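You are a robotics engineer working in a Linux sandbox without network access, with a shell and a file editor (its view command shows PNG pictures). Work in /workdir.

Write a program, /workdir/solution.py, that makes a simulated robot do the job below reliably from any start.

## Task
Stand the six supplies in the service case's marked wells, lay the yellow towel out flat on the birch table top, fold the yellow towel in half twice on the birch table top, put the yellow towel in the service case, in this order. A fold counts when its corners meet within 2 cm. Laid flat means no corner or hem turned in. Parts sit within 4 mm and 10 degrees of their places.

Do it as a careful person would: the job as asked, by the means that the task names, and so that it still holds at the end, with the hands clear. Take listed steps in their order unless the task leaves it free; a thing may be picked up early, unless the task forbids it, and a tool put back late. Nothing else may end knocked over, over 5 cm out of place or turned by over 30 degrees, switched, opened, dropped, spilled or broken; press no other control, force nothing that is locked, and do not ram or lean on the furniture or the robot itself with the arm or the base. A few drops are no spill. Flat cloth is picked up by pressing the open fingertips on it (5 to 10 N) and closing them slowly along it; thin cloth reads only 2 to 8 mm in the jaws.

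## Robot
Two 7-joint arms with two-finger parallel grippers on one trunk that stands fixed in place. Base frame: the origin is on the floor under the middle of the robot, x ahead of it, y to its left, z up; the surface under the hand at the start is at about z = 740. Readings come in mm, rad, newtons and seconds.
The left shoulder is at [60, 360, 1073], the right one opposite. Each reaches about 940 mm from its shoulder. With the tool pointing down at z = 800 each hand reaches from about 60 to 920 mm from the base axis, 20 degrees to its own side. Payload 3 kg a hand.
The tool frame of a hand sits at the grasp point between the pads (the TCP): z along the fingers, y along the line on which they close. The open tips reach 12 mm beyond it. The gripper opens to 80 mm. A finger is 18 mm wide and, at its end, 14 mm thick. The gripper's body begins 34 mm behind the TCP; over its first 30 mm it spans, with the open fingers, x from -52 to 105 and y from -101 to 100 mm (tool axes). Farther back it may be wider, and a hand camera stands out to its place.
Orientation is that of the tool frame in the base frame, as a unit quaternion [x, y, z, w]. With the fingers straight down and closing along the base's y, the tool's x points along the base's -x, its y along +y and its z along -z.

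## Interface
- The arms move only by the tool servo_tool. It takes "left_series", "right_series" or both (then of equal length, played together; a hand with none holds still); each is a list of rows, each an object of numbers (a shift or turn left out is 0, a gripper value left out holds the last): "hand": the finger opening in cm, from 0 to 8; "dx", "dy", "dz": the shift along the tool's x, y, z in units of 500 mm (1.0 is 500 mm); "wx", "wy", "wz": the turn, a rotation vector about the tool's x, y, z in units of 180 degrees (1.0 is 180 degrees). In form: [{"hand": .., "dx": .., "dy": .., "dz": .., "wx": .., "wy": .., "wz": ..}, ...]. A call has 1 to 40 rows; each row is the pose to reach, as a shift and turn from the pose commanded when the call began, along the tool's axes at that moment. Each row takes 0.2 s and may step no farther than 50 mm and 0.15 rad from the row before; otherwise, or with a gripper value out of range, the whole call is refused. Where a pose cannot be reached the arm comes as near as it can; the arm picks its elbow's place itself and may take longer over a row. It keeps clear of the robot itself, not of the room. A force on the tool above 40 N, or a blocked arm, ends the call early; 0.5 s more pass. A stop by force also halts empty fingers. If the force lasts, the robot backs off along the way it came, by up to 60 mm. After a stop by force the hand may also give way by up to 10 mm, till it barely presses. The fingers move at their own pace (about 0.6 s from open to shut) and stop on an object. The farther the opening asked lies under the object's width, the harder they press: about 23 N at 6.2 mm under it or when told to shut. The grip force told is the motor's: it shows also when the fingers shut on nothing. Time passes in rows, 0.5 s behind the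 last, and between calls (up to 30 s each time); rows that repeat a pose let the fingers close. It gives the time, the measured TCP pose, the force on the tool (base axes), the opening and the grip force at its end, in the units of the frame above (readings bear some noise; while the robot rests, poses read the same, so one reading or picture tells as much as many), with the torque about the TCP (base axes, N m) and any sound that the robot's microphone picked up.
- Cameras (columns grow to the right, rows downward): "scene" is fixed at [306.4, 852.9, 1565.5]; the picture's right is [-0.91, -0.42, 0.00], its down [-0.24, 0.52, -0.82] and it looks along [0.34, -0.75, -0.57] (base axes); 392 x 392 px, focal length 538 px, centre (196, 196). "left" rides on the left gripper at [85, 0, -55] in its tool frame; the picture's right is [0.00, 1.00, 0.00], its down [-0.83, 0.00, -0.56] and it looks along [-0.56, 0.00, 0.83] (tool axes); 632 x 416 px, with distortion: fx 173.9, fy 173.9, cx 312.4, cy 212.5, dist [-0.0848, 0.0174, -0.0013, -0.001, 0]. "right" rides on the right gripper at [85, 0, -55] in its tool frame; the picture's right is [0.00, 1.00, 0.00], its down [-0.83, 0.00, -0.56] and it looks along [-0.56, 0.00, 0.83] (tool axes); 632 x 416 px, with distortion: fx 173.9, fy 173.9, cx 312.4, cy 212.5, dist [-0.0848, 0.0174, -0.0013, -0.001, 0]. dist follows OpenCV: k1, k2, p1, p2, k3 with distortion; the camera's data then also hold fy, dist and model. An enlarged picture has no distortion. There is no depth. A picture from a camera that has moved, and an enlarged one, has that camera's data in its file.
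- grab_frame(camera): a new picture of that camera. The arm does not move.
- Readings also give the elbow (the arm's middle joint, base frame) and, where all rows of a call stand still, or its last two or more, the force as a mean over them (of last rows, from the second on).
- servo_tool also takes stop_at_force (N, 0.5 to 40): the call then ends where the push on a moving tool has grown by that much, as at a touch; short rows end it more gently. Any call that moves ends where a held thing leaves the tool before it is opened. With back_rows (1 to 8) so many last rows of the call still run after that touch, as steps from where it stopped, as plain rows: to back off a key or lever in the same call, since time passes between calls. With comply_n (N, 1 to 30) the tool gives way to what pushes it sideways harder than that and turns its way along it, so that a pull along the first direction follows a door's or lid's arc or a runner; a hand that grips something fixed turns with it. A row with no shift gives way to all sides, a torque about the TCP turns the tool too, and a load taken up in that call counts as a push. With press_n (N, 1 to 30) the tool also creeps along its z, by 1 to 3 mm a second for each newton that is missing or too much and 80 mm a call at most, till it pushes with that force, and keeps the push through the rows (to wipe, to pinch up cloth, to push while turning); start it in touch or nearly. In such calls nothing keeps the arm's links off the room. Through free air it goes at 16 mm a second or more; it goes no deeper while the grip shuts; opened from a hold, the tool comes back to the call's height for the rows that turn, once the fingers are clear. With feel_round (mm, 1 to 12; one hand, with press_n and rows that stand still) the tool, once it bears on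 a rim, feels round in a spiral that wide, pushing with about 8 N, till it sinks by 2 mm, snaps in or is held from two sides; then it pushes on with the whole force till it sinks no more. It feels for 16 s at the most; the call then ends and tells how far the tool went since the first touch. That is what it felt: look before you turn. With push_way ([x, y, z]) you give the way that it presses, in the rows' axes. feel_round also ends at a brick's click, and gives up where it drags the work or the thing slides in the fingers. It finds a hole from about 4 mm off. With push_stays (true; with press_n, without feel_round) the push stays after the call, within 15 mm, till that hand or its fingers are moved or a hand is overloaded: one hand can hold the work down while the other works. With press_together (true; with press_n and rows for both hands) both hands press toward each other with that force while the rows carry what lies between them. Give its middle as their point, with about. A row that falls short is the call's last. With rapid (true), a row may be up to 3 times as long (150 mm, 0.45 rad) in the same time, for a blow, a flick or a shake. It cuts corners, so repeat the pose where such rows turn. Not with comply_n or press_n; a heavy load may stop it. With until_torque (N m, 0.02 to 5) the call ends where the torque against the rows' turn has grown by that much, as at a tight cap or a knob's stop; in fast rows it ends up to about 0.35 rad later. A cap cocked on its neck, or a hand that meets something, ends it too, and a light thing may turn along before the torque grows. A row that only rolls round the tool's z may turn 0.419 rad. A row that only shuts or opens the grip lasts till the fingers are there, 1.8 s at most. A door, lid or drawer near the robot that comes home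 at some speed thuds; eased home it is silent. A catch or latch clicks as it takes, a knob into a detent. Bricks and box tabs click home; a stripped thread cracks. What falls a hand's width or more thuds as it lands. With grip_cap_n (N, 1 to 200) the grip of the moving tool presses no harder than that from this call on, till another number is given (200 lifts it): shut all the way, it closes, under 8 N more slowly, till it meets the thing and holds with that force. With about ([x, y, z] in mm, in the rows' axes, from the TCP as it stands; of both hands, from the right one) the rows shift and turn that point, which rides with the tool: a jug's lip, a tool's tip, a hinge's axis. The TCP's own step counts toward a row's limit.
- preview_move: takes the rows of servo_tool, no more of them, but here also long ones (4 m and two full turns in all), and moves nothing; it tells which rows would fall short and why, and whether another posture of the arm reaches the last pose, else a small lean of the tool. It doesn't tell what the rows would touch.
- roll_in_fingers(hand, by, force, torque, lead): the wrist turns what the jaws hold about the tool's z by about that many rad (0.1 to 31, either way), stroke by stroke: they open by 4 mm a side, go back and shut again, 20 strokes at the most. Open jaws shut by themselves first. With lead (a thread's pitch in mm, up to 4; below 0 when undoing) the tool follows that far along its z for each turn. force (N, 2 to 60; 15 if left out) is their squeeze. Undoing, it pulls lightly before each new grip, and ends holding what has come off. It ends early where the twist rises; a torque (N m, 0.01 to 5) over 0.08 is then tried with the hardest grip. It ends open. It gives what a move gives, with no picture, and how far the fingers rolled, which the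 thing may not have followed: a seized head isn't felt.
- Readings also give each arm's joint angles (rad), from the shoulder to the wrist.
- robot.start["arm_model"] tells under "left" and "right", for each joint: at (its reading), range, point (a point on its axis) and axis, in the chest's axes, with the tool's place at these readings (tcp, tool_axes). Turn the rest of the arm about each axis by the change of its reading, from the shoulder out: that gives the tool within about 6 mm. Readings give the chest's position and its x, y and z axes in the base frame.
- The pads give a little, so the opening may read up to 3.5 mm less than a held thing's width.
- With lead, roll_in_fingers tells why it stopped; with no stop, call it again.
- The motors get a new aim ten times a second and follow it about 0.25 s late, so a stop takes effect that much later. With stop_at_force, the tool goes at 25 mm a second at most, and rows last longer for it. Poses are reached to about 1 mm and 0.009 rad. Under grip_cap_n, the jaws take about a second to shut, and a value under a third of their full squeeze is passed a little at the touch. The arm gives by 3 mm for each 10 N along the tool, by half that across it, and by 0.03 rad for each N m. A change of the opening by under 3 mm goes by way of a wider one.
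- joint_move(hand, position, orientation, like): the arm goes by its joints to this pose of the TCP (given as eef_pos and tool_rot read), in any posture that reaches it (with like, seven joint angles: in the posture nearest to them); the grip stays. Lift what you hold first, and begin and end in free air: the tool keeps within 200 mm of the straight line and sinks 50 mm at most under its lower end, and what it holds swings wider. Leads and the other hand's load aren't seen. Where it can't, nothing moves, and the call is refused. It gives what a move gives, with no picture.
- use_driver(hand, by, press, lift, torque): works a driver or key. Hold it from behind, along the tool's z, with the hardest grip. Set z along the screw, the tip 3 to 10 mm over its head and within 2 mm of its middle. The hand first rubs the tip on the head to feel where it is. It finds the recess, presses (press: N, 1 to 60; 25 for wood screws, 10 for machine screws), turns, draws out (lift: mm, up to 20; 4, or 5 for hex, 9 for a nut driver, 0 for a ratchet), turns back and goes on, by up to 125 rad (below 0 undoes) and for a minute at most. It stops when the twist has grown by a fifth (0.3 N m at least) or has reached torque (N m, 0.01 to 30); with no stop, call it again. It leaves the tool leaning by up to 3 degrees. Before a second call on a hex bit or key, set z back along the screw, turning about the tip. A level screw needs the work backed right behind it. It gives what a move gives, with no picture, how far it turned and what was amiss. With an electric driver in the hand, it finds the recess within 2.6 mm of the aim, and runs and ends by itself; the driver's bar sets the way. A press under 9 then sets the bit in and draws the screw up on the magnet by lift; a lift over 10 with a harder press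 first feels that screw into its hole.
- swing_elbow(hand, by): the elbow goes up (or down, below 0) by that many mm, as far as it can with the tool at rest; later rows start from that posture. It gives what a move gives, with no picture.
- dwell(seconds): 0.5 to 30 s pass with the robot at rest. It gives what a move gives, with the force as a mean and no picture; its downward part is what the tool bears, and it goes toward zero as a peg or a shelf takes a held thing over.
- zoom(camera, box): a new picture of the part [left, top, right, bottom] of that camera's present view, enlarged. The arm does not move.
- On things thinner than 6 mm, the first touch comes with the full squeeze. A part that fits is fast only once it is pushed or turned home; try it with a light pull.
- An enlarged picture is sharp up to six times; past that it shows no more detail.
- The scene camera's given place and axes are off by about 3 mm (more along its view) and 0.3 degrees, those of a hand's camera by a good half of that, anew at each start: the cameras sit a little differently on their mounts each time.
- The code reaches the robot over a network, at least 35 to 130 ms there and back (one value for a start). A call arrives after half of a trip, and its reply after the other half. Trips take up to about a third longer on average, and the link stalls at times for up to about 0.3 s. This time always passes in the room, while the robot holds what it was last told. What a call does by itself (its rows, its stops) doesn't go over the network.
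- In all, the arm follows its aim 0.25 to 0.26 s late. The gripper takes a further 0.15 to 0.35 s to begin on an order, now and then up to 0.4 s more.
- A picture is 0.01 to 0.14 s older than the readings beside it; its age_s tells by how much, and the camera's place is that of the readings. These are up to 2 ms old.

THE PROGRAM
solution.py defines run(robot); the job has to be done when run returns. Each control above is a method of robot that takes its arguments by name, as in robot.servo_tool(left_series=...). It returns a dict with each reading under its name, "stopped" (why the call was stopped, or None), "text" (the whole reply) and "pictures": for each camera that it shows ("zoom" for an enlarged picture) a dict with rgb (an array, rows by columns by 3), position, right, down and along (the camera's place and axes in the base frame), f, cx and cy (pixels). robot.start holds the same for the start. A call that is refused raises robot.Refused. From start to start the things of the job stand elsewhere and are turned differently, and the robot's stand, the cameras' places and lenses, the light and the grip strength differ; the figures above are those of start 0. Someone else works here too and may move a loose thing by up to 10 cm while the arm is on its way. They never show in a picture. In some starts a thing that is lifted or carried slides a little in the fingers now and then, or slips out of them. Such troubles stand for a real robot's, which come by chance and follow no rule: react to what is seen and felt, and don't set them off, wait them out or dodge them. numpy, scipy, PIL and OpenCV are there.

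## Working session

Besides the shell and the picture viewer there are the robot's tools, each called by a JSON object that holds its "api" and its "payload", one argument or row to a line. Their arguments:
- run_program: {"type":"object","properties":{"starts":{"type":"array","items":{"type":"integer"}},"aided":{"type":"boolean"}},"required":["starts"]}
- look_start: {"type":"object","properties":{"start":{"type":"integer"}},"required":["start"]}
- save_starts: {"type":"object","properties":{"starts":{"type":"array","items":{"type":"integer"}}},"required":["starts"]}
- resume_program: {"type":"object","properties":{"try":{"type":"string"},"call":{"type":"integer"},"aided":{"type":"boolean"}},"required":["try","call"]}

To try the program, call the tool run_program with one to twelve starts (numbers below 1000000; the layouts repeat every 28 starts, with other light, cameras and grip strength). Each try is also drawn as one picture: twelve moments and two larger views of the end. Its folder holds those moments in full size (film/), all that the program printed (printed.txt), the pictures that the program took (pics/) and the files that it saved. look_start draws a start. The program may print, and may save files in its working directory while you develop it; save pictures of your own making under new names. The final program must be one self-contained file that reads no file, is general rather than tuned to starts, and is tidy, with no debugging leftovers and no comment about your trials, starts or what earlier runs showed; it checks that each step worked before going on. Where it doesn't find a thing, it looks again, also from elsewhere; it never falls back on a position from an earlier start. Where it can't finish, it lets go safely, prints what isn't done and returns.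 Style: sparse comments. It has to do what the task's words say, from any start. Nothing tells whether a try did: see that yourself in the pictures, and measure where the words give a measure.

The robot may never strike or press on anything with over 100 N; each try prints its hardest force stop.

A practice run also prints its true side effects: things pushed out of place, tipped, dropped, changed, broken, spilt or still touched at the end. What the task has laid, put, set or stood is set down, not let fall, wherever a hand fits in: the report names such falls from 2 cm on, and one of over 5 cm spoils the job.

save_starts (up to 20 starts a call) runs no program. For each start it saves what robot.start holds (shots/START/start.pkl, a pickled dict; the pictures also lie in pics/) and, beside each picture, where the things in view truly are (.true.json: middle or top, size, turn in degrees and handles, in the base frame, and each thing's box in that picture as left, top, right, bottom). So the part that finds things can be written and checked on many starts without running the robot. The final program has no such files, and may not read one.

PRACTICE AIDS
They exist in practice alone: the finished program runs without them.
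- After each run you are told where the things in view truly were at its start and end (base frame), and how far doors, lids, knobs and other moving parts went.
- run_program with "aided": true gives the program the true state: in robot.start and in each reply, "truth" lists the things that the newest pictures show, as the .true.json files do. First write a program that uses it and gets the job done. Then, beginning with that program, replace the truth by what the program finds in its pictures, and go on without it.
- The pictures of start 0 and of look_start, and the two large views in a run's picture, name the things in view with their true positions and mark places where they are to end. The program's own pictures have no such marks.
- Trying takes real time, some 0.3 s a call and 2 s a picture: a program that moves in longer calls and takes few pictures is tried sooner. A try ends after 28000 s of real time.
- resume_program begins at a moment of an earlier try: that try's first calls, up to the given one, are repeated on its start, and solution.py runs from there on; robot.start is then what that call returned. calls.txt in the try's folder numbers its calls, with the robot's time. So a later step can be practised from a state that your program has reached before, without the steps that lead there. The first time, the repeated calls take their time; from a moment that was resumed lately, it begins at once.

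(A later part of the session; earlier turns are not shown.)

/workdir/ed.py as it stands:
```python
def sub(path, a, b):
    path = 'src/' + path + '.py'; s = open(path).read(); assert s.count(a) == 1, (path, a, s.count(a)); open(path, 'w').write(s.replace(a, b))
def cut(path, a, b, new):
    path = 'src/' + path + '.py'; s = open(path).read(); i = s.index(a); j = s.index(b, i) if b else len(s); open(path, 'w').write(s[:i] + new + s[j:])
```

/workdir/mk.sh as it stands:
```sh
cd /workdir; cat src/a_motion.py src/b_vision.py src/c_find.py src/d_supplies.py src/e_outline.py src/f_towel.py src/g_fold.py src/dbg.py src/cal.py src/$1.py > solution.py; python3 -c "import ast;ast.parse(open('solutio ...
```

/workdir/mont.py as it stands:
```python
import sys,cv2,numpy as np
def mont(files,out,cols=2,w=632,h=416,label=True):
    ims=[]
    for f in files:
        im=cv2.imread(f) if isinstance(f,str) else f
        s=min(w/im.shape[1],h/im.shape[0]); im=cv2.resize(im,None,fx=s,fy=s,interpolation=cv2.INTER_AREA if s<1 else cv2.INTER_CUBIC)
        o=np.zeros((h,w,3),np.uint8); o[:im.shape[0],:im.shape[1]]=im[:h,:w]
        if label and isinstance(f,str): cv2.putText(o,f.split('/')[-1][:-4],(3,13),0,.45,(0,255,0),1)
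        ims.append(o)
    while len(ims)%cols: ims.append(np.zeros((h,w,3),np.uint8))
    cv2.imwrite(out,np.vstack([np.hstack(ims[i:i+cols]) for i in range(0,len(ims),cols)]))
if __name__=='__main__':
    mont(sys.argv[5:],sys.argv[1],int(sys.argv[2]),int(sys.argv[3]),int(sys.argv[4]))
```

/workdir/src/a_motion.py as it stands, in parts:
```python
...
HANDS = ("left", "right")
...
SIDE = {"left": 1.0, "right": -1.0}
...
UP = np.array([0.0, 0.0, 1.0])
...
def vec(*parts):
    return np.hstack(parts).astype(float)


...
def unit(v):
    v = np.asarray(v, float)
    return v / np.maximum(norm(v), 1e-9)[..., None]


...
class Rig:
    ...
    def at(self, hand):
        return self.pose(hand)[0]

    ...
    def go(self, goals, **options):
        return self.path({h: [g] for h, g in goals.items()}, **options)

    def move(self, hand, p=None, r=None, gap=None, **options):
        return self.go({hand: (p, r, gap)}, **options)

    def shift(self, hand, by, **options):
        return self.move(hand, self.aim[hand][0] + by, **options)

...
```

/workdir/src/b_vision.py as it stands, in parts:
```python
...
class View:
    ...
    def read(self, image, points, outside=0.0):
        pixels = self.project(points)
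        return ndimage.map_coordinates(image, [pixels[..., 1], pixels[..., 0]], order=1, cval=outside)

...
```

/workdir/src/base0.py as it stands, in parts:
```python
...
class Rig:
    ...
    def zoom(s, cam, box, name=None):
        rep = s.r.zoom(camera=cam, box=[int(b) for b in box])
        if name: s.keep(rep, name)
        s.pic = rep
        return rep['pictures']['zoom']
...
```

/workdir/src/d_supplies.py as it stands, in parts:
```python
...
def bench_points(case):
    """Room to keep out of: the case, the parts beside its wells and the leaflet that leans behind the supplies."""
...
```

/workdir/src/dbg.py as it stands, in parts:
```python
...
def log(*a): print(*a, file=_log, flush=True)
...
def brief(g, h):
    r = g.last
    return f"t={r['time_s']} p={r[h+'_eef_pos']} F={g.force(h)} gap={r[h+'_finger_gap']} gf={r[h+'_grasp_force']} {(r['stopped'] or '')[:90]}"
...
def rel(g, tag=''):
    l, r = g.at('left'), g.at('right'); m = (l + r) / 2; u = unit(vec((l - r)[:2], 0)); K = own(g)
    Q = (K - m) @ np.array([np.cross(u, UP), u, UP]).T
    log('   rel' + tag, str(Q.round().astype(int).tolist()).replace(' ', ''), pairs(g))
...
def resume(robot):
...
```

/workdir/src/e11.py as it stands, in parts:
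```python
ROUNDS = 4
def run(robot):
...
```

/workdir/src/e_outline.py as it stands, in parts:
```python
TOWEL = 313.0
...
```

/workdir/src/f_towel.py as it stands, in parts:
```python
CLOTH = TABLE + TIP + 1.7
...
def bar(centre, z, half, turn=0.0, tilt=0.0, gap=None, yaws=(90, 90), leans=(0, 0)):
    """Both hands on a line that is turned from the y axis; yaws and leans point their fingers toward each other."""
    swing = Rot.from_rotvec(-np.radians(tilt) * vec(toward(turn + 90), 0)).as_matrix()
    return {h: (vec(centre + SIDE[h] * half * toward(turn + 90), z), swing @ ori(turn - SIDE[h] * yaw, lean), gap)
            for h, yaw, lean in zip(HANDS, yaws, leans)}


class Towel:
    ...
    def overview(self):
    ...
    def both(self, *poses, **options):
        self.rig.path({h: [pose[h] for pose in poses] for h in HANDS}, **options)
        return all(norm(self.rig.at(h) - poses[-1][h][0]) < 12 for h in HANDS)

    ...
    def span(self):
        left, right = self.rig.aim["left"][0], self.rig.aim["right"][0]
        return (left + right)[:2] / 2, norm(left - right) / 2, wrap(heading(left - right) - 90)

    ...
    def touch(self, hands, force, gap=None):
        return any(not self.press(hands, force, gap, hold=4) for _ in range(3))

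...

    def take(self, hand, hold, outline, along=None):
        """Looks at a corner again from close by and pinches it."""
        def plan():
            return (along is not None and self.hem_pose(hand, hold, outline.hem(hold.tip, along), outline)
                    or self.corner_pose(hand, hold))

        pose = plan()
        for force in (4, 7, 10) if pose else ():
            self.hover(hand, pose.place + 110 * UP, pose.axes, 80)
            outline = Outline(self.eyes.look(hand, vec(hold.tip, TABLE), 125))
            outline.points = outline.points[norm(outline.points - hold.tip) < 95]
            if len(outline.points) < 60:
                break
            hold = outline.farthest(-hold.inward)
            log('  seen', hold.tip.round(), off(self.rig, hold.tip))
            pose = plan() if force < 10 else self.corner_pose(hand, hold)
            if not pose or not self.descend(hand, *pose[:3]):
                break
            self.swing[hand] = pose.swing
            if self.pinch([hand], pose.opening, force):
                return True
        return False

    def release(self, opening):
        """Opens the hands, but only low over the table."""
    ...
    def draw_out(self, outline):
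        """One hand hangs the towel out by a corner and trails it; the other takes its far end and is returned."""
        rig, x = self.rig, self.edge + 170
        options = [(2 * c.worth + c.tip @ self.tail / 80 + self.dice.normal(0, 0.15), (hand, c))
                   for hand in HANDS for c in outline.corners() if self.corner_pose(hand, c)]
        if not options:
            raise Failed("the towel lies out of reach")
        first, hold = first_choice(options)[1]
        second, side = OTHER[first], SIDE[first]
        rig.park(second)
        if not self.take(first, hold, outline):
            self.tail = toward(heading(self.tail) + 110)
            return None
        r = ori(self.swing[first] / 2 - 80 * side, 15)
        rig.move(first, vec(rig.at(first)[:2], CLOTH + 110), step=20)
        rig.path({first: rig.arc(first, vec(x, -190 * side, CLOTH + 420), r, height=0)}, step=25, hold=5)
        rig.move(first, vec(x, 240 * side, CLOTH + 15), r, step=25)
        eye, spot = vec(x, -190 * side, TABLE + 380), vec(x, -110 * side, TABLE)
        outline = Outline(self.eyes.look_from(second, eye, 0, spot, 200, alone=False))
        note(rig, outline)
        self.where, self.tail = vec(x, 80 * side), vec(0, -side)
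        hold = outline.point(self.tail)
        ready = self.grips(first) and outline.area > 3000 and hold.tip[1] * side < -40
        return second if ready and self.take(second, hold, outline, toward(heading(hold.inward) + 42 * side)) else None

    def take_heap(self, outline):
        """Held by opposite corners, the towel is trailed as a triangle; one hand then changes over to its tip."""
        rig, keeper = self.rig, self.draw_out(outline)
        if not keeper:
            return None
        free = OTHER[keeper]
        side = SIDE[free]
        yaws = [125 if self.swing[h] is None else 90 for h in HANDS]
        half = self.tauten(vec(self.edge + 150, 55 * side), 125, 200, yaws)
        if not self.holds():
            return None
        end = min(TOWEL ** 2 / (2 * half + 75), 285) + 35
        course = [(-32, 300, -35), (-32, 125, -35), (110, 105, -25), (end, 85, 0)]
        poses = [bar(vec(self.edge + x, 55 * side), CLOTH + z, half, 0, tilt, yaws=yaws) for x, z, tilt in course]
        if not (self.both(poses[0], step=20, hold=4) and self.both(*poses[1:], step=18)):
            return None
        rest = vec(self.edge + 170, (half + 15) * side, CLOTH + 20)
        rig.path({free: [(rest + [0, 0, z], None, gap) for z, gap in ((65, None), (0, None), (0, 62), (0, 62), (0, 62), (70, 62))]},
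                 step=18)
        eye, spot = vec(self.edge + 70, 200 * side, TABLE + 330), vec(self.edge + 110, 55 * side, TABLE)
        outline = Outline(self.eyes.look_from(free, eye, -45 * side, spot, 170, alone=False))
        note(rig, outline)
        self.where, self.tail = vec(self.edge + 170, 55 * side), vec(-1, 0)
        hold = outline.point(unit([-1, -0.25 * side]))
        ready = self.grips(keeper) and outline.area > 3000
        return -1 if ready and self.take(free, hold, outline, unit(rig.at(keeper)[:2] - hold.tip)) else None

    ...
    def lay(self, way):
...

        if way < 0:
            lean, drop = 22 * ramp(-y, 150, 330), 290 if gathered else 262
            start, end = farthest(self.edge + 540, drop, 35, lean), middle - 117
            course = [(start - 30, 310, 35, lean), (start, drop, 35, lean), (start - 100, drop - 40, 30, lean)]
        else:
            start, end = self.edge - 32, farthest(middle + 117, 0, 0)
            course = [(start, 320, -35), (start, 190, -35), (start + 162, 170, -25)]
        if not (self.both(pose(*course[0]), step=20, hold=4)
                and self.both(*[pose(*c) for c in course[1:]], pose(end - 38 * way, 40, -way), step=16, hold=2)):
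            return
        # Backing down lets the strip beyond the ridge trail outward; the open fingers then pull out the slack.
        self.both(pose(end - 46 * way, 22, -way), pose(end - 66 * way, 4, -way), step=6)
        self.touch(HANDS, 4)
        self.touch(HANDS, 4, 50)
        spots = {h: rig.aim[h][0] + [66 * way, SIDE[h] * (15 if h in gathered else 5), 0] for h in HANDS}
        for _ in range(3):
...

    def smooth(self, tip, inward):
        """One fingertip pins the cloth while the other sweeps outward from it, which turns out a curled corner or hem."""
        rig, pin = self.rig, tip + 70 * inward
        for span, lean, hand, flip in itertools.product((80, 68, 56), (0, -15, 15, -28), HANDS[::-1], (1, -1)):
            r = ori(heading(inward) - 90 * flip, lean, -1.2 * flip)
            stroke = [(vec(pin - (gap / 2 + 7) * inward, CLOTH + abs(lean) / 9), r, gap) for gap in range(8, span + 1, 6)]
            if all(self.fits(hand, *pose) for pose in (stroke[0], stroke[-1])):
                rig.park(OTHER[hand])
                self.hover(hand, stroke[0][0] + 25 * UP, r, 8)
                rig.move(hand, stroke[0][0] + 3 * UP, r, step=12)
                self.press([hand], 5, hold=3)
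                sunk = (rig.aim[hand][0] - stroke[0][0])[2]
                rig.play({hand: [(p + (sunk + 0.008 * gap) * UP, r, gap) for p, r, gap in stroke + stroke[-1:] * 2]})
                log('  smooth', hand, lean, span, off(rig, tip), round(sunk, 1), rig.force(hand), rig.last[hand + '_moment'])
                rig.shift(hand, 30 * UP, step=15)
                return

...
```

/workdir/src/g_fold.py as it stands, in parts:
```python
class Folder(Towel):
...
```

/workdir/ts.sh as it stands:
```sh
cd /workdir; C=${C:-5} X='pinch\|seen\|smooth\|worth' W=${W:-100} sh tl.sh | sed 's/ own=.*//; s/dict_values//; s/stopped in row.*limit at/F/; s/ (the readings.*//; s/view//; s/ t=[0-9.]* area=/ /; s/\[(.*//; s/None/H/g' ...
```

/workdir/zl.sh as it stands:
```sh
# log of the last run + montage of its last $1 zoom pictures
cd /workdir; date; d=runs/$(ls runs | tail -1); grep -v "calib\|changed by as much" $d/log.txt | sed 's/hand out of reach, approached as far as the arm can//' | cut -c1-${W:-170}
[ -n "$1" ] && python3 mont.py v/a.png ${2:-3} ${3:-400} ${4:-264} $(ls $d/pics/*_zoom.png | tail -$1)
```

```bash
cd /workdir && C=7 X='seen\|worth\|rel' W=120 sh tl.sh | sed 's/ own=.*//; s/hand out of reach, approached as far as the arm can//; s/ (the readings.*//'
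```

```text
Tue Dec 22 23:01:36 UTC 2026
== runs/078_start0
view[7] t=11.4 area=0.194
  options []
 pinch left 4 [-52.   0.  -0.] [ 620. -147.  754.] 3.4
view[19] t=41.8 area=0.321
 pinch right 4 [104.   0.   0.] [410. -27. 756.] 3.0
 taut 319 3.4 3.2 [0, None]
view[32] t=83.0 area=0.353
 pinch left 4 [ 4.  0. -0.] [468. 105. 754.] 4.1
 taut 265 3.9 3.0 [0, None]
view[55] t=141.7 area=0.526
  options [(0.4, 1, -57), (0.2, 1, 36), (-1.0, -1, 0)]
 pinch left 4 [-60.   0.  -0.] [ 359. -110.  755.] 7.4
view[67] t=175.4 area=0.359
view[73] t=185.0 area=0.347
  options [(-0.6, -1, -11)]
 pinch right 4 [73.  0. -0.] [414.  24. 755.] 4.9
view[84] t=210.6 area=0.387
 pinch left 4 [-123.   -0.   -0.] [434.  41. 754.] 2.7
 taut 323 2.7 4.9 [None, 0]
view[98] t=253.7 area=0.311
 pinch right 4 [56.  0. -0.] [ 450. -123.  757.] 6.4
 taut 308 2.6 6.1 [None, None]
view[120] t=312.2 area=0.343
  options [(-0.4, -1, 3)]
   [127] stopped in row 1 (left hand): the force on the tool passed its limit at 40 N
 pinch left 4 [-78.  -0.  -0.] [ 355. -130.  752.] 3.3
view[134] t=345.2 area=0.482
 pinch right 4 [137.   0.   0.] [499. -79. 755.] 3.3
 taut 359 3.3 3.3 [0, None]
view[147] t=383.8 area=0.333
 pinch left 4 [19.  0. -0.] [468.  92. 755.] 4.5
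 taut 249 4.4 3.3 [0, None]
view[170] t=447.1 area=0.505
== runs/078_start1
view[7] t=10.6 area=0.220
  options []
 pinch left 4 [-83.   0.   0.] [ 552. -249.  754.] 3.2
view[19] t=43.0 area=0.292
 pinch right 4 [103.   0.  -0.] [405. -39. 755.] 3.9
 taut 345 3.2 3.7 [0, None]
view[33] t=84.8 area=0.296
 pinch left 4 [14.  0. -0.] [432.  46. 756.] 3.1
 taut 200 3.1 4.1 [0, None]
   [44] left : row 26 (row 26: the arm would meet the other arm; shor
view[56] t=139.2 area=0.289
  options [(-0.8, 1, -53)]
 pinch right 4 [73.  0.  0.] [ 371. -454.  755.] 3.3
view[67] t=171.0 area=0.494
 pinch left 4 [-115.    0.    0.] [386.  72. 754.] 2.7
 taut 372 2.8 3.3 [None, 0]
view[81] t=214.5 area=0.333
 pinch right 4 [-15.   0.  -0.] [442. -49. 757.] 2.7
   [89] left : row 25 (row 25: the arm would meet the other arm; shor
 taut 196 2.7 2.8 [None, 0]
   [92] left : row 26 (row 26: the arm would meet the other arm; shor
view[103] t=264.9 area=0.303
  options []
 pinch right 4 [-12. -10.   0.] [ 343. -389.  756.] 3.0
view[113] t=292.1 area=0.385
view[119] t=302.2 area=0.384
  options []
 pinch right 4 [-44.  -0.  -0.] [404. -34. 756.] 2.6
view[130] t=328.6 area=0.234
view[138] t=345.1 area=0.247
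== runs/078_start10
view[7] t=10.1 area=0.194
  options []
 pinch left 4 [-42.   0.  -0.] [554. -88. 754.] 2.1
view[19] t=40.5 area=0.407
 pinch right 4 [143.  -0.   0.] [453. -76. 754.] 3.1
 taut 366 2.1 3.1 [0, None]
view[32] t=82.9 area=0.334
 pinch left 4 [15.  0. -0.] [419.  70. 757.] 3.6
 taut 229 3.6 3.1 [0, None]
view[53] t=145.1 area=0.476
  options [(1.8, 1, -64), (-1.1, -1, -11)]
 hem 1 -64 303
 pinch right 4 [52.  0. -0.] [ 345. -244.  754.] 3.2
 pinch left 4 [-152.    0.    0.] [ 559. -121.  754.] 2.2
 taut 257 2.2 2.8 [None, 0]
view[80] t=214.3 area=0.861
  options [(1.4, 1, -93), (-0.0, 1, -2), (1.0, -1, -89), (0.0, -1, -2)]
 hem 1 -93 298
 pinch right 4 [ 2. -0. -0.] [ 355. -242.  755.] 0.1
 pinch right 7 [-4. -0. -0.] [ 356. -229.  755.] 2.5
 pinch left 4 [157. -24.   0.] [ 624. -254.  757.] 0.2
 pinch left 7 [155. -24.   0.] [ 627. -252.  757.] 2.3
 taut 298 2.5 2.3 [None, None]
view[118] t=308.6 area=0.759
  options [(-0.4, 1, -1), (0.6, -1, -83), (0.7, -1, 10)]
 hem -1 10 305
 pinch right 4 [100.   0.  -0.] [ 490. -312.  754.] 2.9
 pinch left 4 [-84.   0.  -0.] [444. -39. 754.] 2.6
 taut 286 2.6 2.9 [None, None]
view[144] t=377.3 area=0.975
== runs/078_start5
view[8] t=11.6 area=0.298
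  options []
 pinch left 4 [-139.   -0.    0.] [533. -52. 755.] 4.7
view[20] t=44.3 area=0.369
 pinch right 4 [97. -0. -0.] [504. -32. 755.] 2.8
 taut 332 4.5 2.7 [0, 0]
view[34] t=83.0 area=0.368
 pinch left 4 [-44.   0.   0.] [407.  63. 755.] 3.3
 taut 254 3.3 2.7 [None, 0]
view[57] t=140.0 area=0.599
  options [(0.8, 1, -56), (1.6, 1, 37), (-1.1, -1, 3)]
 hem 1 37 296
 pinch left 4 [-63.  -0.  -0.] [395.   0. 754.] 2.8
 pinch right 4 [125.  -0.   0.] [ 563. -217.  754.] 2.8
 taut 293 2.8 2.8 [None, None]
view[84] t=214.6 area=0.984
== runs/078_start7
view[7] t=11.3 area=0.214
  options []
 pinch left 4 [-46.  19.  -0.] [ 576. -298.  757.] 4.6
view[19] t=45.3 area=0.299
view[26] t=54.8 area=0.304
  options [(-0.9, 1, 27), (-0.9, -1, -18)]
 pinch left 4 [158.   0.   0.] [476.  96. 759.] 1.8
view[38] t=89.8 area=0.413
 pinch right 4 [78. -0. -0.] [398. -84. 754.] 6.2
 taut 363 1.8 6.2 [0, 0]
view[52] t=127.7 area=0.308
   [53] left : row 6 (row 6: the arm would meet the other arm; short 
   REFUSED joint_move it found no way there; nothing moved
   [54] left : row 1 (row 1: the arm would meet the other arm; short 
   [56] left : row 1 (row 1: the arm would meet the other arm; short 
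view[66] t=147.7 area=0.270
  options [(0.2, 1, -24), (1.1, -1, 0)]
 pinch right 4 [36. -0.  0.] [ 397. -138.  757.] 3.6
view[78] t=174.1 area=0.245
 pinch left 4 [-106.   -0.    0.] [407.  20. 755.] 3.9
 taut 309 3.7 3.1 [None, 0]
view[92] t=212.5 area=0.242
 pinch right 4 [-17.   0.  -0.] [ 407. -154.  755.] 3.4
 taut 309 3.2 3.4 [None, 0]
view[115] t=269.2 area=0.406
  options [(0.7, 1, 38)]
 pinch right 4 [-47. -30.  -0.] [ 296. -244.  760.] 3.5
view[125] t=294.5 area=0.285
 pinch left 4 [-150.   -0.    0.] [453.  12. 758.] 4.2
 taut 267 3.7 3.4 [None, 22]
view[139] t=332.6 area=0.212
 pinch right 4 [50.  0. -0.] [453. -79. 758.] 4.9
   [147] left : row 15 (row 15: the arm would meet the other arm; sho
 taut 216 3.6 4.2 [None, None]
view[163] t=394.8 area=0.225
== runs/078_start8
view[8] t=11.8 area=0.239
  options []
 pinch left 4 [-44.  -0.  -0.] [ 532. -157.  755.] 2.0
view[21] t=41.9 area=0.459
 pinch right 4 [142.  -0.  -0.] [427. -62. 754.] 2.4
 taut 359 2.0 2.4 [0, None]
view[34] t=84.4 area=0.332
 pinch left 4 [-57.   0.   0.] [391. 133. 755.] 3.1
 taut 316 2.9 2.4 [None, None]
view[59] t=144.2 area=0.584
  options [(0.7, 1, -64), (0.9, 1, 24), (0.1, -1, 1)]
 hem 1 24 287
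 pinch left 4 [-70.   0.   0.] [ 406. -112.  754.] 2.7
 pinch right 4 [117.  -0.  -0.] [ 505. -353.  754.] 2.8
 taut 286 2.7 2.8 [None, None]
view[88] t=225.5 area=0.816
  options [(0.1, 1, 2), (0.3, -1, -89), (1.4, -1, 0)]
 hem -1 0 308
 pinch right 4 [88. -0.  0.] [ 440. -423.  754.] 2.4
 pinch left 4 [-93.   0.  -0.] [ 446. -154.  754.] 0.0
 pinch left 7 [-94.   0.   0.] [ 444. -155.  754.] 2.5
 taut 279 2.5 2.4 [None, None]
view[119] t=305.5 area=0.893
  options [(1.8, 1, 5), (0.9, -1, -86), (0.4, -1, 1)]
 hem 1 5 311
 pinch right 4 [94.  0.  0.] [ 569. -423.  754.] 2.5
 pinch left 4 [-85.  -0.   0.] [ 548. -139.  754.] 2.7
 taut 292 2.7 2.5 [None, None]
view[147] t=377.1 area=0.873
```

View /workdir/v/a.png

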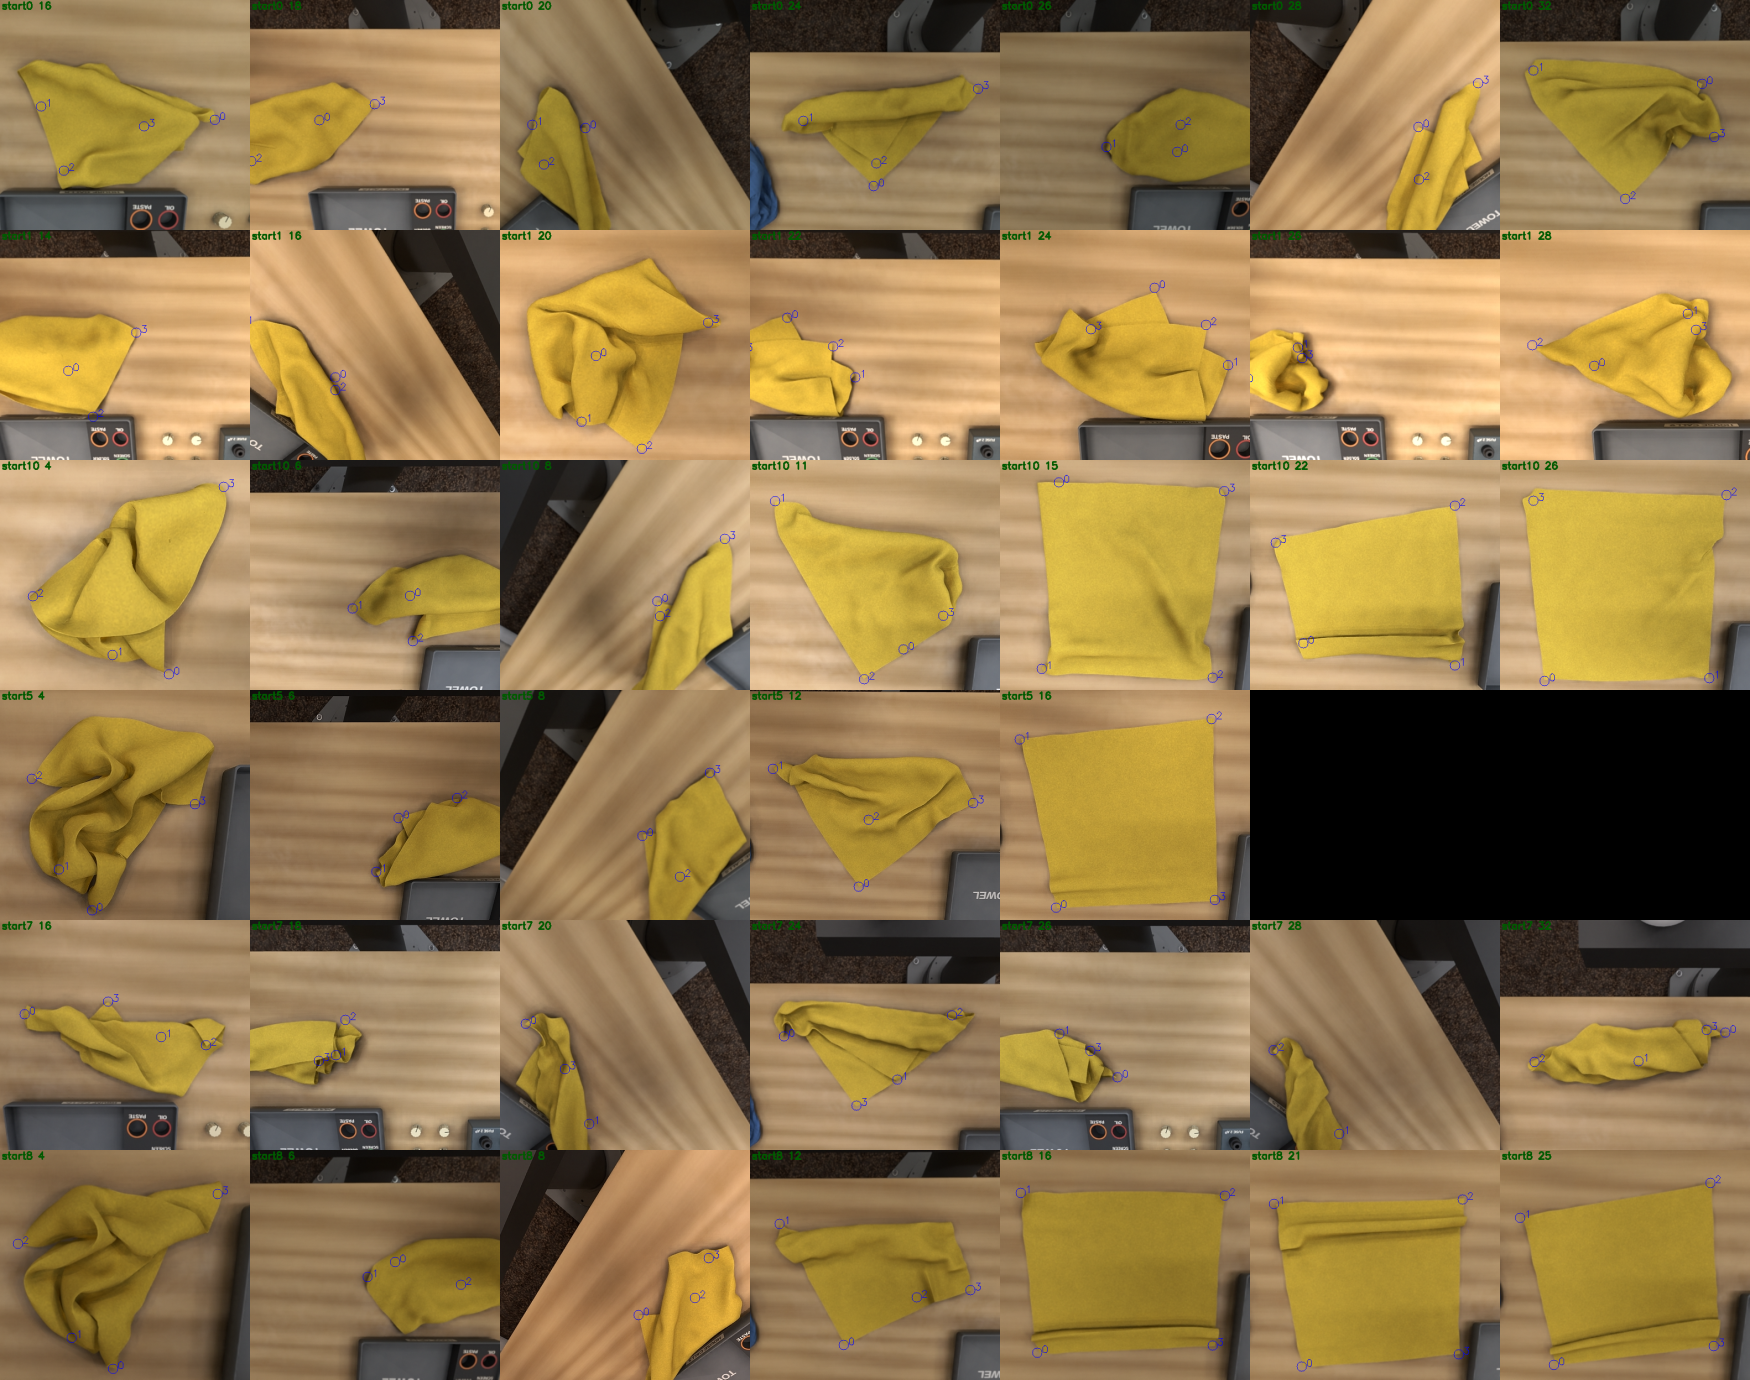

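```bash
cd /workdir && for s in 0 1 8 10 5; do echo == $s; grep "taut\|rel\|view" runs/078_start$s/log.txt | head -8 | tail -7| cut -c1-130; done; grep -A3 "taut" runs/078_start8/log.txt | tail -14 | cut -c1-150
```

```text
== 0
view[19] t=41.8 area=0.321 own=[[478,-8,755],[410,-58,752],[440,37,750],[479,276,771]] open=0.3 top=796.0 
 taut 319 3.4 3.2 [0, None]
   rel [[5,45,-213],[36,-181,-52],[39,8,-123],[16,191,12]] pairs=[279,229,202,268,103,378]
view[32] t=83.0 area=0.353 own=[[430,105,741],[607,-117,778],[536,59,741],[454,212,746]] open=0.33 top=838.0 
 taut 265 3.9 3.0 [0, None]
   rel [[-6,167,-15],[12,-113,-48],[28,22,-123],[0,150,-95]] pairs=[283,134,155,82,184,268]
view[55] t=141.7 area=0.526 own=[[341,-78,741],[349,-369,741],[554,-253,741],[433,-64,742]] open=0.54 top=771.0 
== 1
view[19] t=43.0 area=0.292 own=[[446,88,748],[366,-58,765],[472,3,741],[408,273,746]] open=0.28 top=791.0 
 taut 345 3.2 3.7 [0, None]
   rel [[-22,18,-160],[-16,-185,-35],[45,-6,-188],[0,211,-15]] pairs=[238,281,243,242,76,397]
view[33] t=84.8 area=0.296 own=[[434,60,743],[501,-128,800],[395,38,742],[397,206,741]] open=0.29 top=840.0 
 taut 200 3.1 4.1 [0, None]
   rel [[46,61,-133],[-22,-102,-34],[23,33,-201],[5,98,-152]] pairs=[202,83,219,58,77,234]
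view[56] t=139.2 area=0.289 own=[[477,-322,747],[349,-470,758],[535,-359,741],[484,-313,741]] open=0.29 top=797.0 
== 8
view[21] t=41.9 area=0.459 own=[[368,-37,741],[397,-94,759],[410,98,741],[378,276,745]] open=0.44 top=793.0 
 taut 359 2.0 2.4 [0, None]
   rel [[-4,-40,-192],[-17,-186,-42],[-26,59,-149],[-25,199,-45]] pairs=[210,174,268,281,110,385]
view[34] t=84.4 area=0.332 own=[[386,3,741],[492,-132,796],[435,101,741],[402,163,741]] open=0.33 top=838.0 
 taut 316 2.9 2.4 [None, None]
   rel [[-9,-43,-203],[-20,-150,-39],[-6,109,-118],[-3,206,-67]] pairs=[196,110,271,284,174,358]
view[59] t=144.2 area=0.584 own=[[552,-346,741],[314,-452,752],[449,-189,741],[434,-82,745]] open=0.58 top=774.0 
== 10
view[19] t=40.5 area=0.407 own=[[415,-11,758],[440,-117,741],[507,13,746],[438,257,771]] open=0.39 top=794.0 
 taut 366 2.1 3.1 [0, None]
   rel [[-21,-5,-189],[11,-194,-43],[14,-14,-179],[25,195,7]] pairs=[241,280,226,284,37,392]
view[32] t=82.9 area=0.334 own=[[381,65,741],[514,-139,795],[404,47,741],[387,208,741]] open=0.31 top=844.0 
 taut 229 3.6 3.1 [0, None]
   rel [[38,68,-147],[5,-130,-42],[12,20,-202],[1,112,-139]] pairs=[227,112,219,58,77,261]
view[53] t=145.1 area=0.476 own=[[542,-69,741],[319,-272,741],[596,-137,741],[485,-4,741]] open=0.47 top=775.0 
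== 5
view[20] t=44.3 area=0.369 own=[[399,-27,741],[509,-63,741],[363,81,743],[420,270,754]] open=0.33 top=789.0 
 taut 332 4.5 2.7 [0, 0]
   rel [[-16,-16,-221],[7,-217,-6],[-5,-20,-122],[12,195,-6]] pairs=[295,245,229,303,100,412]
view[34] t=83.0 area=0.368 own=[[368,44,746],[534,-157,838],[474,27,744],[375,189,750]] open=0.34 top=851.0 
 taut 254 3.3 2.7 [None, 0]
   rel [[6,9,-240],[8,-177,-1],[12,43,-85],[41,172,-94]] pairs=[303,133,236,222,159,363]
view[57] t=140.0 area=0.599 own=[[604,-205,741],[366,-361,757],[457,-181,741],[424,31,746]] open=0.59 top=777.0 
--
 taut 286 2.7 2.8 [None, None]
   rel [[3,-154,-43],[-4,-150,-263],[-2,149,-264],[11,162,-25]] pairs=[220,240,299,317,375,393]
view[88] t=225.5 area=0.816 own=[[662,-443,741],[405,-438,761],[406,-138,750],[649,-130,741]] open=0.81 top=766.0 
  worth [('c1:6', 0.6), ('c0:5', 0.4), ('c3:2', 0.8), ('c2:4', 1.0)] 1
--
 taut 279 2.5 2.4 [None, None]
   rel [[-5,-156,-264],[-22,-146,-39],[-12,154,-41],[-4,155,-263]] pairs=[226,222,300,311,382,376]
view[119] t=305.5 area=0.893 own=[[609,-436,741],[329,-451,757],[318,-141,744],[583,-122,745]] open=0.88 top=763.0 
  worth [('c1:7', 0.9), ('c0:6', 0.6), ('c3:4', 0.9), ('c2:3', 0.7)] 0
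--
 taut 292 2.7 2.5 [None, None]
   rel [[4,-161,-42],[-9,-165,-260],[-13,141,-278],[10,158,-26]] pairs=[218,254,307,319,384,399]
view[147] t=377.1 area=0.873 own=[[661,-449,741],[401,-475,757],[348,-171,748],[622,-138,741]] open=0.87 top=765.0 
```

```bash
cd /workdir && sed -n 70,88p runs/078_start8/calls.txt | tr '\n' ';'; python3 - <<'EOF'
from ed import *
F='f_towel'
cut(F, "        end = min(TOWEL ** 2", "        eye, spot = vec(self.edge + 70", '''        course = [(-32, 260, -35), (-32, 90, -30), (75, 70, -20), (205, 25, 0)]
        poses = [bar(vec(self.edge + x, 55 * side), CLOTH + z, half - 10, 0, tilt, yaws=yaws) for x, z, tilt in course]
        if not (self.both(poses[0], step=20, hold=4) and self.both(*poses[1:], step=18)):
            return None
        rig.move(free, gap=62, hold=1)
        rig.shift(free, 70 * UP, step=20)
''')
cut(F, "        if not (self.both(pose(*course[0])", "    def smooth", '''        if (self.both(pose(*course[0]), step=20, hold=4)
                and self.both(*[pose(*c) for c in course[1:]], pose(end - 38 * way, 34, -8 * way), step=16, hold=2)):
            self.land(way, {h: 15 if h in gathered else 5 for h in HANDS})
            self.where, self.tried = vec(end - 117 * way, y), [vec(0, way)]

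    def land(self, way, apart):
        """Backing down lets the strip beyond the ridge trail outward; the leading fingers then pull out the slack."""
        rig = self.rig
        rig.go({h: (vec(rig.aim[h][0][:2] - [BACK * way, 0], CLOTH + 5), None, None) for h in HANDS}, step=6)
        self.touch(HANDS, 4); ZOOM()
        self.touch(HANDS, 4, 56); ZOOM()
        spots = {h: rig.aim[h][0][:2] + [(38 + BACK) * way, SIDE[h] * apart[h]] for h in HANDS}
        for _ in range(3):
            if not rig.go({h: (vec(p, rig.aim[h][0][2]), None, None) for h, p in spots.items()}, step=6, press_n=3):
                break
        ZOOM()

''')
EOF
cat > src/e19.py <<'EOF'
BACK = 14
def run(robot):
    global ZOOM
    robot, g, e, case = resume(robot)
    T = Folder(g, e, case, bench_points(case)); rig = g
    def ZOOM():
        for h in HANDS: robot.zoom(camera=h, box=[192, 195, 432, 350])
        log(brief(g, 'left'), brief(g, 'right')); rel(g)
    centre, half, turn = T.span(); way = 1; end = 609
    def pose(x, z, tilt): return bar(vec(x, centre[1]), CLOTH + z, half, 0, tilt)
    log(centre, g.at('left'))
    T.both(pose(214, 190, -35), pose(376, 170, -25), pose(end - 38, 34, -8), step=16, hold=2); ZOOM()
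    T.land(1, {h: 5 for h in HANDS}); T.release(62); T.where = T.zone; T.overview()
EOF
sh mk.sh e19
```

```text
70 168.7 s servo_tool;71 170.2 s servo_tool;72 175.8 s servo_tool;73 177.3 s servo_tool;74 180.5 s servo_tool;75 185.3 s servo_tool;76 188.7 s servo_tool;77 196.7 s servo_tool;78 199.8 s servo_tool;79 201.5 s servo_tool;80 203.8 s servo_tool;81 206.8 s servo_tool;82 212.9 s servo_tool;83 214.8 s servo_tool;84 220.4 s servo_tool;85 221.1 s servo_tool;86 225.5 s servo_tool;87 225.5 s zoom;88 225.7 s zoom;
```

{"api": "resume_program", "payload": {
  "try": "078_start8",
  "call": 76,
  "aided": true
}}

```text
start 8: the program ran to its end; ended at 220 s after 24 calls; force stops 0; side effects: none; picture: runs/079_start8/film.png
truly, at the start (base frame, mm): air duster can middle [810.0, 54.0, 789.0], turned 121.0 degrees; screen cleaner bottle middle [812.0, -43.0, 781.0], turned -49.0 degrees; foam swab tube middle [795.0, 178.0, 782.0], turned -23.0 degrees; thermal paste jar middle [771.0, -136.0, 763.0], turned 17.0 degrees; fan oil bottle middle [785.0, 131.0, 773.0], turned 80.0 degrees; solder coil tube middle [753.0, 70.0, 776.0], turned 121.0 degrees; yellow towel middle [586.0, -249.0, 760.0], its own corners [[697.0, -229.0, 744.0], [661.0, -278.0, 741.0], [558.0, -337.0, 741.0], [509.0, -128.0, 744.0]], 24% lying open; birch table top top [661.0, -35.0, 740.0], turned 90.0 degrees; service case top [621.0, -3.0, 747.0], turned 90.0 degrees; amplifier knob middle [571.0, 255.0, 749.0], turned -65.0 degrees; amplifier knob middle [627.0, 255.0, 749.0], turned -110.0 degrees; amplifier knob middle [571.0, 315.0, 749.0], turned -130.0 degrees; fuse cap middle [683.0, 255.0, 753.0], turned -90.0 degrees; amplifier knob middle [627.0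, 315.0, 749.0], turned -30.0 degrees; tube shield middle [739.0, 255.0, 771.0], turned -90.0 degrees; amplifier knob middle [683.0, 315.0, 749.0], turned -80.0 degrees
truly, at the end (base frame, mm): air duster can middle [810.0, 54.0, 789.0], turned 121.0 degrees; screen cleaner bottle middle [812.0, -43.0, 781.0], turned -49.0 degrees; foam swab tube middle [795.0, 178.0, 782.0], turned -23.0 degrees; thermal paste jar middle [771.0, -136.0, 763.0], turned 17.0 degrees; fan oil bottle middle [785.0, 131.0, 773.0], turned 80.0 degrees; solder coil tube middle [753.0, 70.0, 776.0], turned 121.0 degrees; yellow towel middle [485.0, -288.0, 743.0], its own corners [[568.0, -432.0, 741.0], [342.0, -438.0, 762.0], [334.0, -138.0, 750.0], [646.0, -130.0, 744.0]], 90% lying open; birch table top top [661.0, -35.0, 740.0], turned 90.0 degrees; service case top [621.0, -3.0, 747.0], turned 90.0 degrees; tube amplifier chassis middle [641.0, 515.0, 799.0], turned -90.0 degrees; amplifier knob middle [571.0, 315.0, 749.0], turned -130.0 degrees; amplifier knob middle [627.0, 315.0, 749.0], turned -30.0 degrees
```

```bash
cd /workdir && W=200 sh zl.sh 10 4 400 260
```

```text
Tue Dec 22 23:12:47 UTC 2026
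[ 213.25 -292.  ] [ 214.  -150.5 1073.3]
t=197.9 p=[570.8, -153.3, 789.1] F=[ 0.66 -0.11  0.04] gap=2.8 gf=16.6  t=197.9 p=[575.1, -433.7, 785.2] F=[ 0.32 -0.09 -0.32] gap=2.9 gf=14.2 
   rel [[-5,-153,-45],[-241,-147,-25],[-245,153,-38],[6,158,-25]] pairs=[237,251,300,313,389,393]
t=201.5 p=[555.9, -152.8, 756.0] F=[-0.03 -0.1   2.98] gap=2.8 gf=16.2  t=201.5 p=[560.9, -434.0, 764.4] F=[1.03 0.38 4.66] gap=2.9 gf=13.8 
   rel [[-3,-149,-19],[-227,-147,2],[-230,154,-11],[14,159,-20]] pairs=[225,244,300,308,378,390]
t=203.9 p=[555.9, -153.1, 759.2] F=[-0.75 -1.01  5.33] gap=55.2 gf=0.1  t=203.9 p=[560.3, -434.4, 757.7] F=[-0.35 -0.14  1.47] gap=55.2 gf=0.1 
   rel [[7,-143,-17],[-226,-147,4],[-230,153,-9],[40,158,-18]] pairs=[234,270,300,303,379,406]
t=206.4 p=[607.4, -147.7, 759.2] F=[-0.9 -1.1  6.2] gap=55.0 gf=0.0  t=206.4 p=[611.5, -439.1, 757.7] F=[-1.6  1.2  4.9] gap=55.2 gf=0.0 
   rel [[-43,-138,-17],[-269,-141,4],[-274,159,-8],[40,163,-18]] pairs=[227,314,300,312,376,434]
view[24] t=220.2 area=0.908 own=[[568,-432,741],[342,-438,762],[334,-138,750],[646,-130,744]] open=0.9 top=762.0 
```

View /workdir/v/a.png

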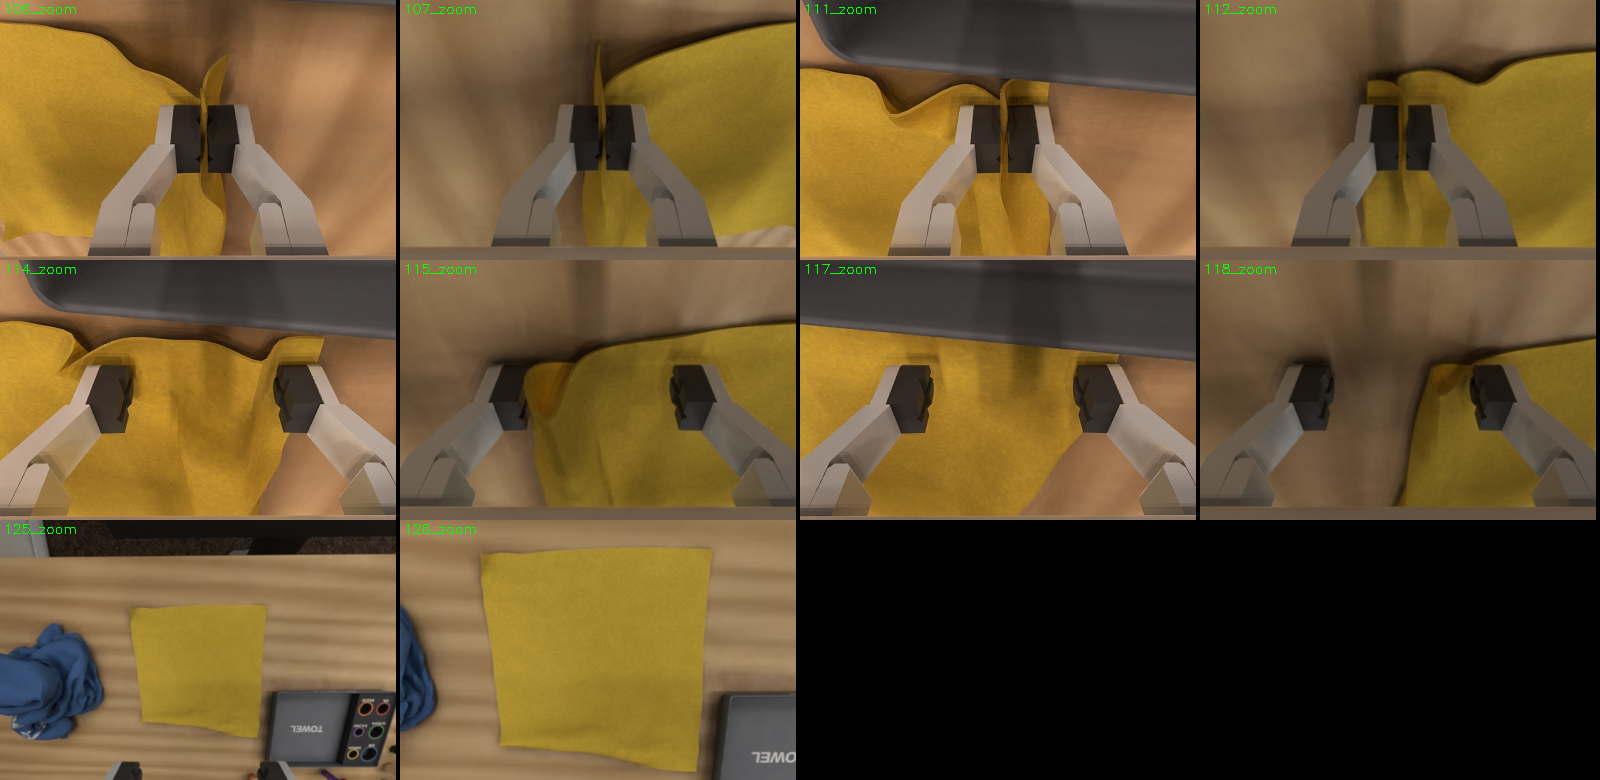

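```bash
cd /workdir && python3 - <<'EOF'
from ed import *
F='f_towel'
cut(F, "        if (self.both(pose(*course[0])", "    def smooth", '''        if (self.both(pose(*course[0]), step=20, hold=4)
                and self.both(*[pose(*c) for c in course[1:]], pose(end - 38 * way, 42, 22 * way), step=16, hold=2)):
            self.both(pose(end - 48 * way, 14, 20 * way), pose(end - 52 * way, 6, -7 * way), step=6)
            self.land(way, {h: 15 if h in gathered else 5 for h in HANDS})
            self.where, self.tried = vec(end - 117 * way, y), [vec(0, way)]

    def land(self, way, apart):
        """The leading fingers press on the strip beyond the ridge, open with it and pull out the slack."""
        rig = self.rig
        self.touch(HANDS, 5); ZOOM()
        self.touch(HANDS, 5, 56); ZOOM()
        spots = {h: rig.aim[h][0][:2] + [52 * way, SIDE[h] * apart[h]] for h in HANDS}
        for _ in range(3):
            if not rig.go({h: (vec(p, rig.aim[h][0][2]), None, None) for h, p in spots.items()}, step=6, press_n=3):
                break
        ZOOM()

''')
sub('e19', "pose(end - 38, 34, -8), step=16, hold=2); ZOOM()", "pose(end - 38, 42, 22), step=16, hold=2); ZOOM(); T.both(pose(end - 48 * way, 14, 20 * way), pose(end - 52 * way, 6, -7 * way), step=6)")
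EOF
sh mk.sh e19
```

```text
(no output)
```

{"api": "resume_program", "payload": {
  "try": "078_start8",
  "call": 76,
  "aided": true
}}

```text
start 8: the program ran to its end; ended at 222 s after 24 calls; force stops 0; side effects: none; picture: runs/080_start8/film.png
truly, at the start (base frame, mm): air duster can middle [810.0, 54.0, 789.0], turned 121.0 degrees; screen cleaner bottle middle [812.0, -43.0, 781.0], turned -49.0 degrees; foam swab tube middle [795.0, 178.0, 782.0], turned -23.0 degrees; thermal paste jar middle [771.0, -136.0, 763.0], turned 17.0 degrees; fan oil bottle middle [785.0, 131.0, 773.0], turned 80.0 degrees; solder coil tube middle [753.0, 70.0, 776.0], turned 121.0 degrees; yellow towel middle [586.0, -249.0, 760.0], its own corners [[697.0, -229.0, 744.0], [661.0, -278.0, 741.0], [558.0, -337.0, 741.0], [509.0, -128.0, 744.0]], 24% lying open; birch table top top [661.0, -35.0, 740.0], turned 90.0 degrees; service case top [621.0, -3.0, 747.0], turned 90.0 degrees; amplifier knob middle [571.0, 255.0, 749.0], turned -65.0 degrees; amplifier knob middle [627.0, 255.0, 749.0], turned -110.0 degrees; amplifier knob middle [571.0, 315.0, 749.0], turned -130.0 degrees; fuse cap middle [683.0, 255.0, 753.0], turned -90.0 degrees; amplifier knob middle [627.0, 315.0, 749.0], turned -30.0 degrees; tube shield middle [739.0, 255.0, 771.0], turned -90.0 degrees; amplifier knob middle [683.0, 315.0, 749.0], turned -80.0 degrees
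truly, at the end (base frame, mm): air duster can middle [810.0, 54.0, 789.0], turned 121.0 degrees; screen cleaner bottle middle [812.0, -43.0, 781.0], turned -49.0 degrees; foam swab tube middle [795.0, 178.0, 782.0], turned -23.0 degrees; thermal paste jar middle [771.0, -136.0, 763.0], turned 17.0 degrees; fan oil bottle middle [785.0, 131.0, 773.0], turned 80.0 degrees; solder coil tube middle [753.0, 70.0, 776.0], turned 121.0 degrees; yellow towel middle [501.0, -294.0, 741.0], its own corners [[662.0, -445.0, 741.0], [356.0, -445.0, 762.0], [348.0, -144.0, 749.0], [653.0, -130.0, 744.0]], 99% lying open; birch table top top [661.0, -35.0, 740.0], turned 90.0 degrees; service case top [621.0, -3.0, 747.0], turned 90.0 degrees; tube amplifier chassis middle [641.0, 515.0, 799.0], turned -90.0 degrees; amplifier knob middle [571.0, 315.0, 749.0], turned -130.0 degrees; amplifier knob middle [627.0, 315.0, 749.0], turned -30.0 degrees
```

```bash
cd /workdir && W=200 sh zl.sh 10 5 320 210 | grep -v "^t="
```

```text
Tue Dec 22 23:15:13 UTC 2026
[ 213.25 -292.  ] [ 214.  -150.5 1073.3]
   rel [[24,-153,-37],[-232,-145,-34],[-232,155,-47],[20,159,-17]] pairs=[256,253,300,313,401,395]
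   rel [[30,-154,-15],[-208,-149,6],[-214,152,-7],[14,160,-15]] pairs=[239,228,301,315,392,381]
   rel [[56,-154,-18],[-208,-149,3],[-213,152,-10],[40,160,-19]] pairs=[265,253,301,314,408,397]
   rel [[54,-157,-17],[-254,-154,4],[-262,147,-9],[40,164,-18]] pairs=[309,303,301,321,438,434]
view[24] t=221.6 area=0.982 own=[[662,-445,741],[356,-445,762],[348,-144,749],[653,-130,744]] open=0.99 top=762.0 
```

View /workdir/v/a.png

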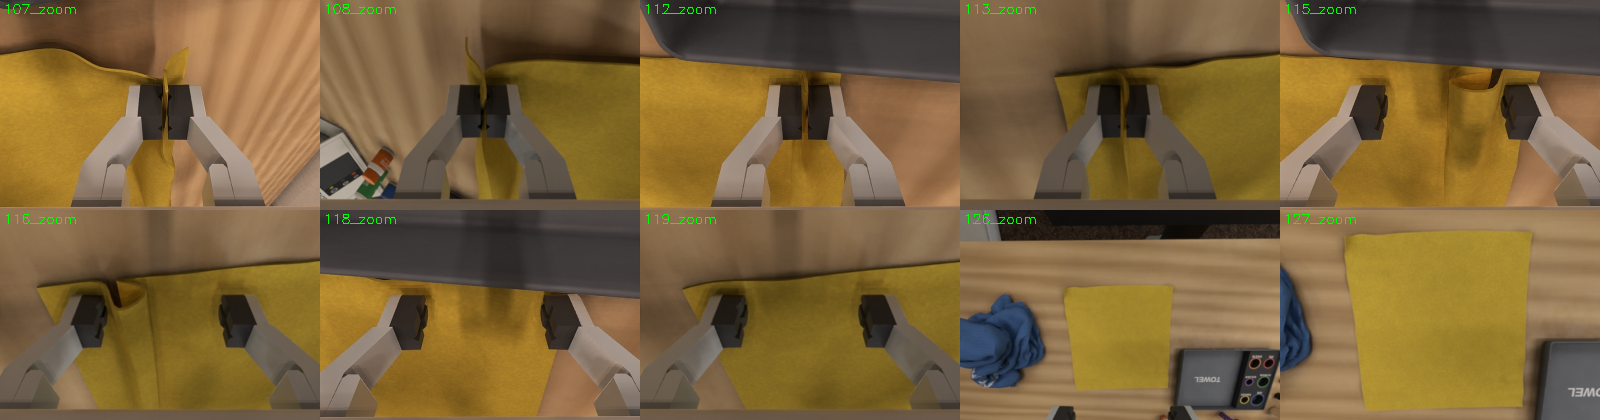

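```bash
cd /workdir; python3 - <<'EOF'
from ed import *
F='f_towel'
s=open('src/f_towel.py').read().replace('; ZOOM()','').replace('        ZOOM()\n',''); open('src/f_towel.py','w').write(s)
sub(F,"def take(self, hand, hold, outline, along=None):","def take(self, hand, hold, outline, along=None, lightest=6):")
sub(F,"for force in (4, 7, 10) if","for force in (lightest, 8, 10) if")
sub(F,"if not self.take(first, hold, outline):","if not self.take(first, hold, outline, None, 4):")
sub(F,"unit(rig.at(keeper)[:2] - hold.tip)) else","unit(rig.at(keeper)[:2] - hold.tip), 3) else")
sub('e11','ROUNDS = 4','ROUNDS = 3')
EOF
sh mk.sh e11; cat > tq.sh <<'EOF'
cd /workdir; C=${C:-6} X='seen\|worth\|rel' W=120 sh tl.sh | sed 's/ own=.*//; s/hand out of reach, approached as far as the arm can//; s/ (the readings.*//; s/pinch \(.\)[a-z]* \([0-9.]*\) .*\] /\1\2:/; s/view//; s/ t=[0-9.]* area=/ /; s/None/H/g; s/options//; s/stopped in row.*limit at/F/; s/row [0-9]* (row [0-9]*: the arm would//' | tr '\n' ' ' | sed 's/== runs\//\n\n/g; s/  */ /g'
EOF
```

```text
(no output)
```

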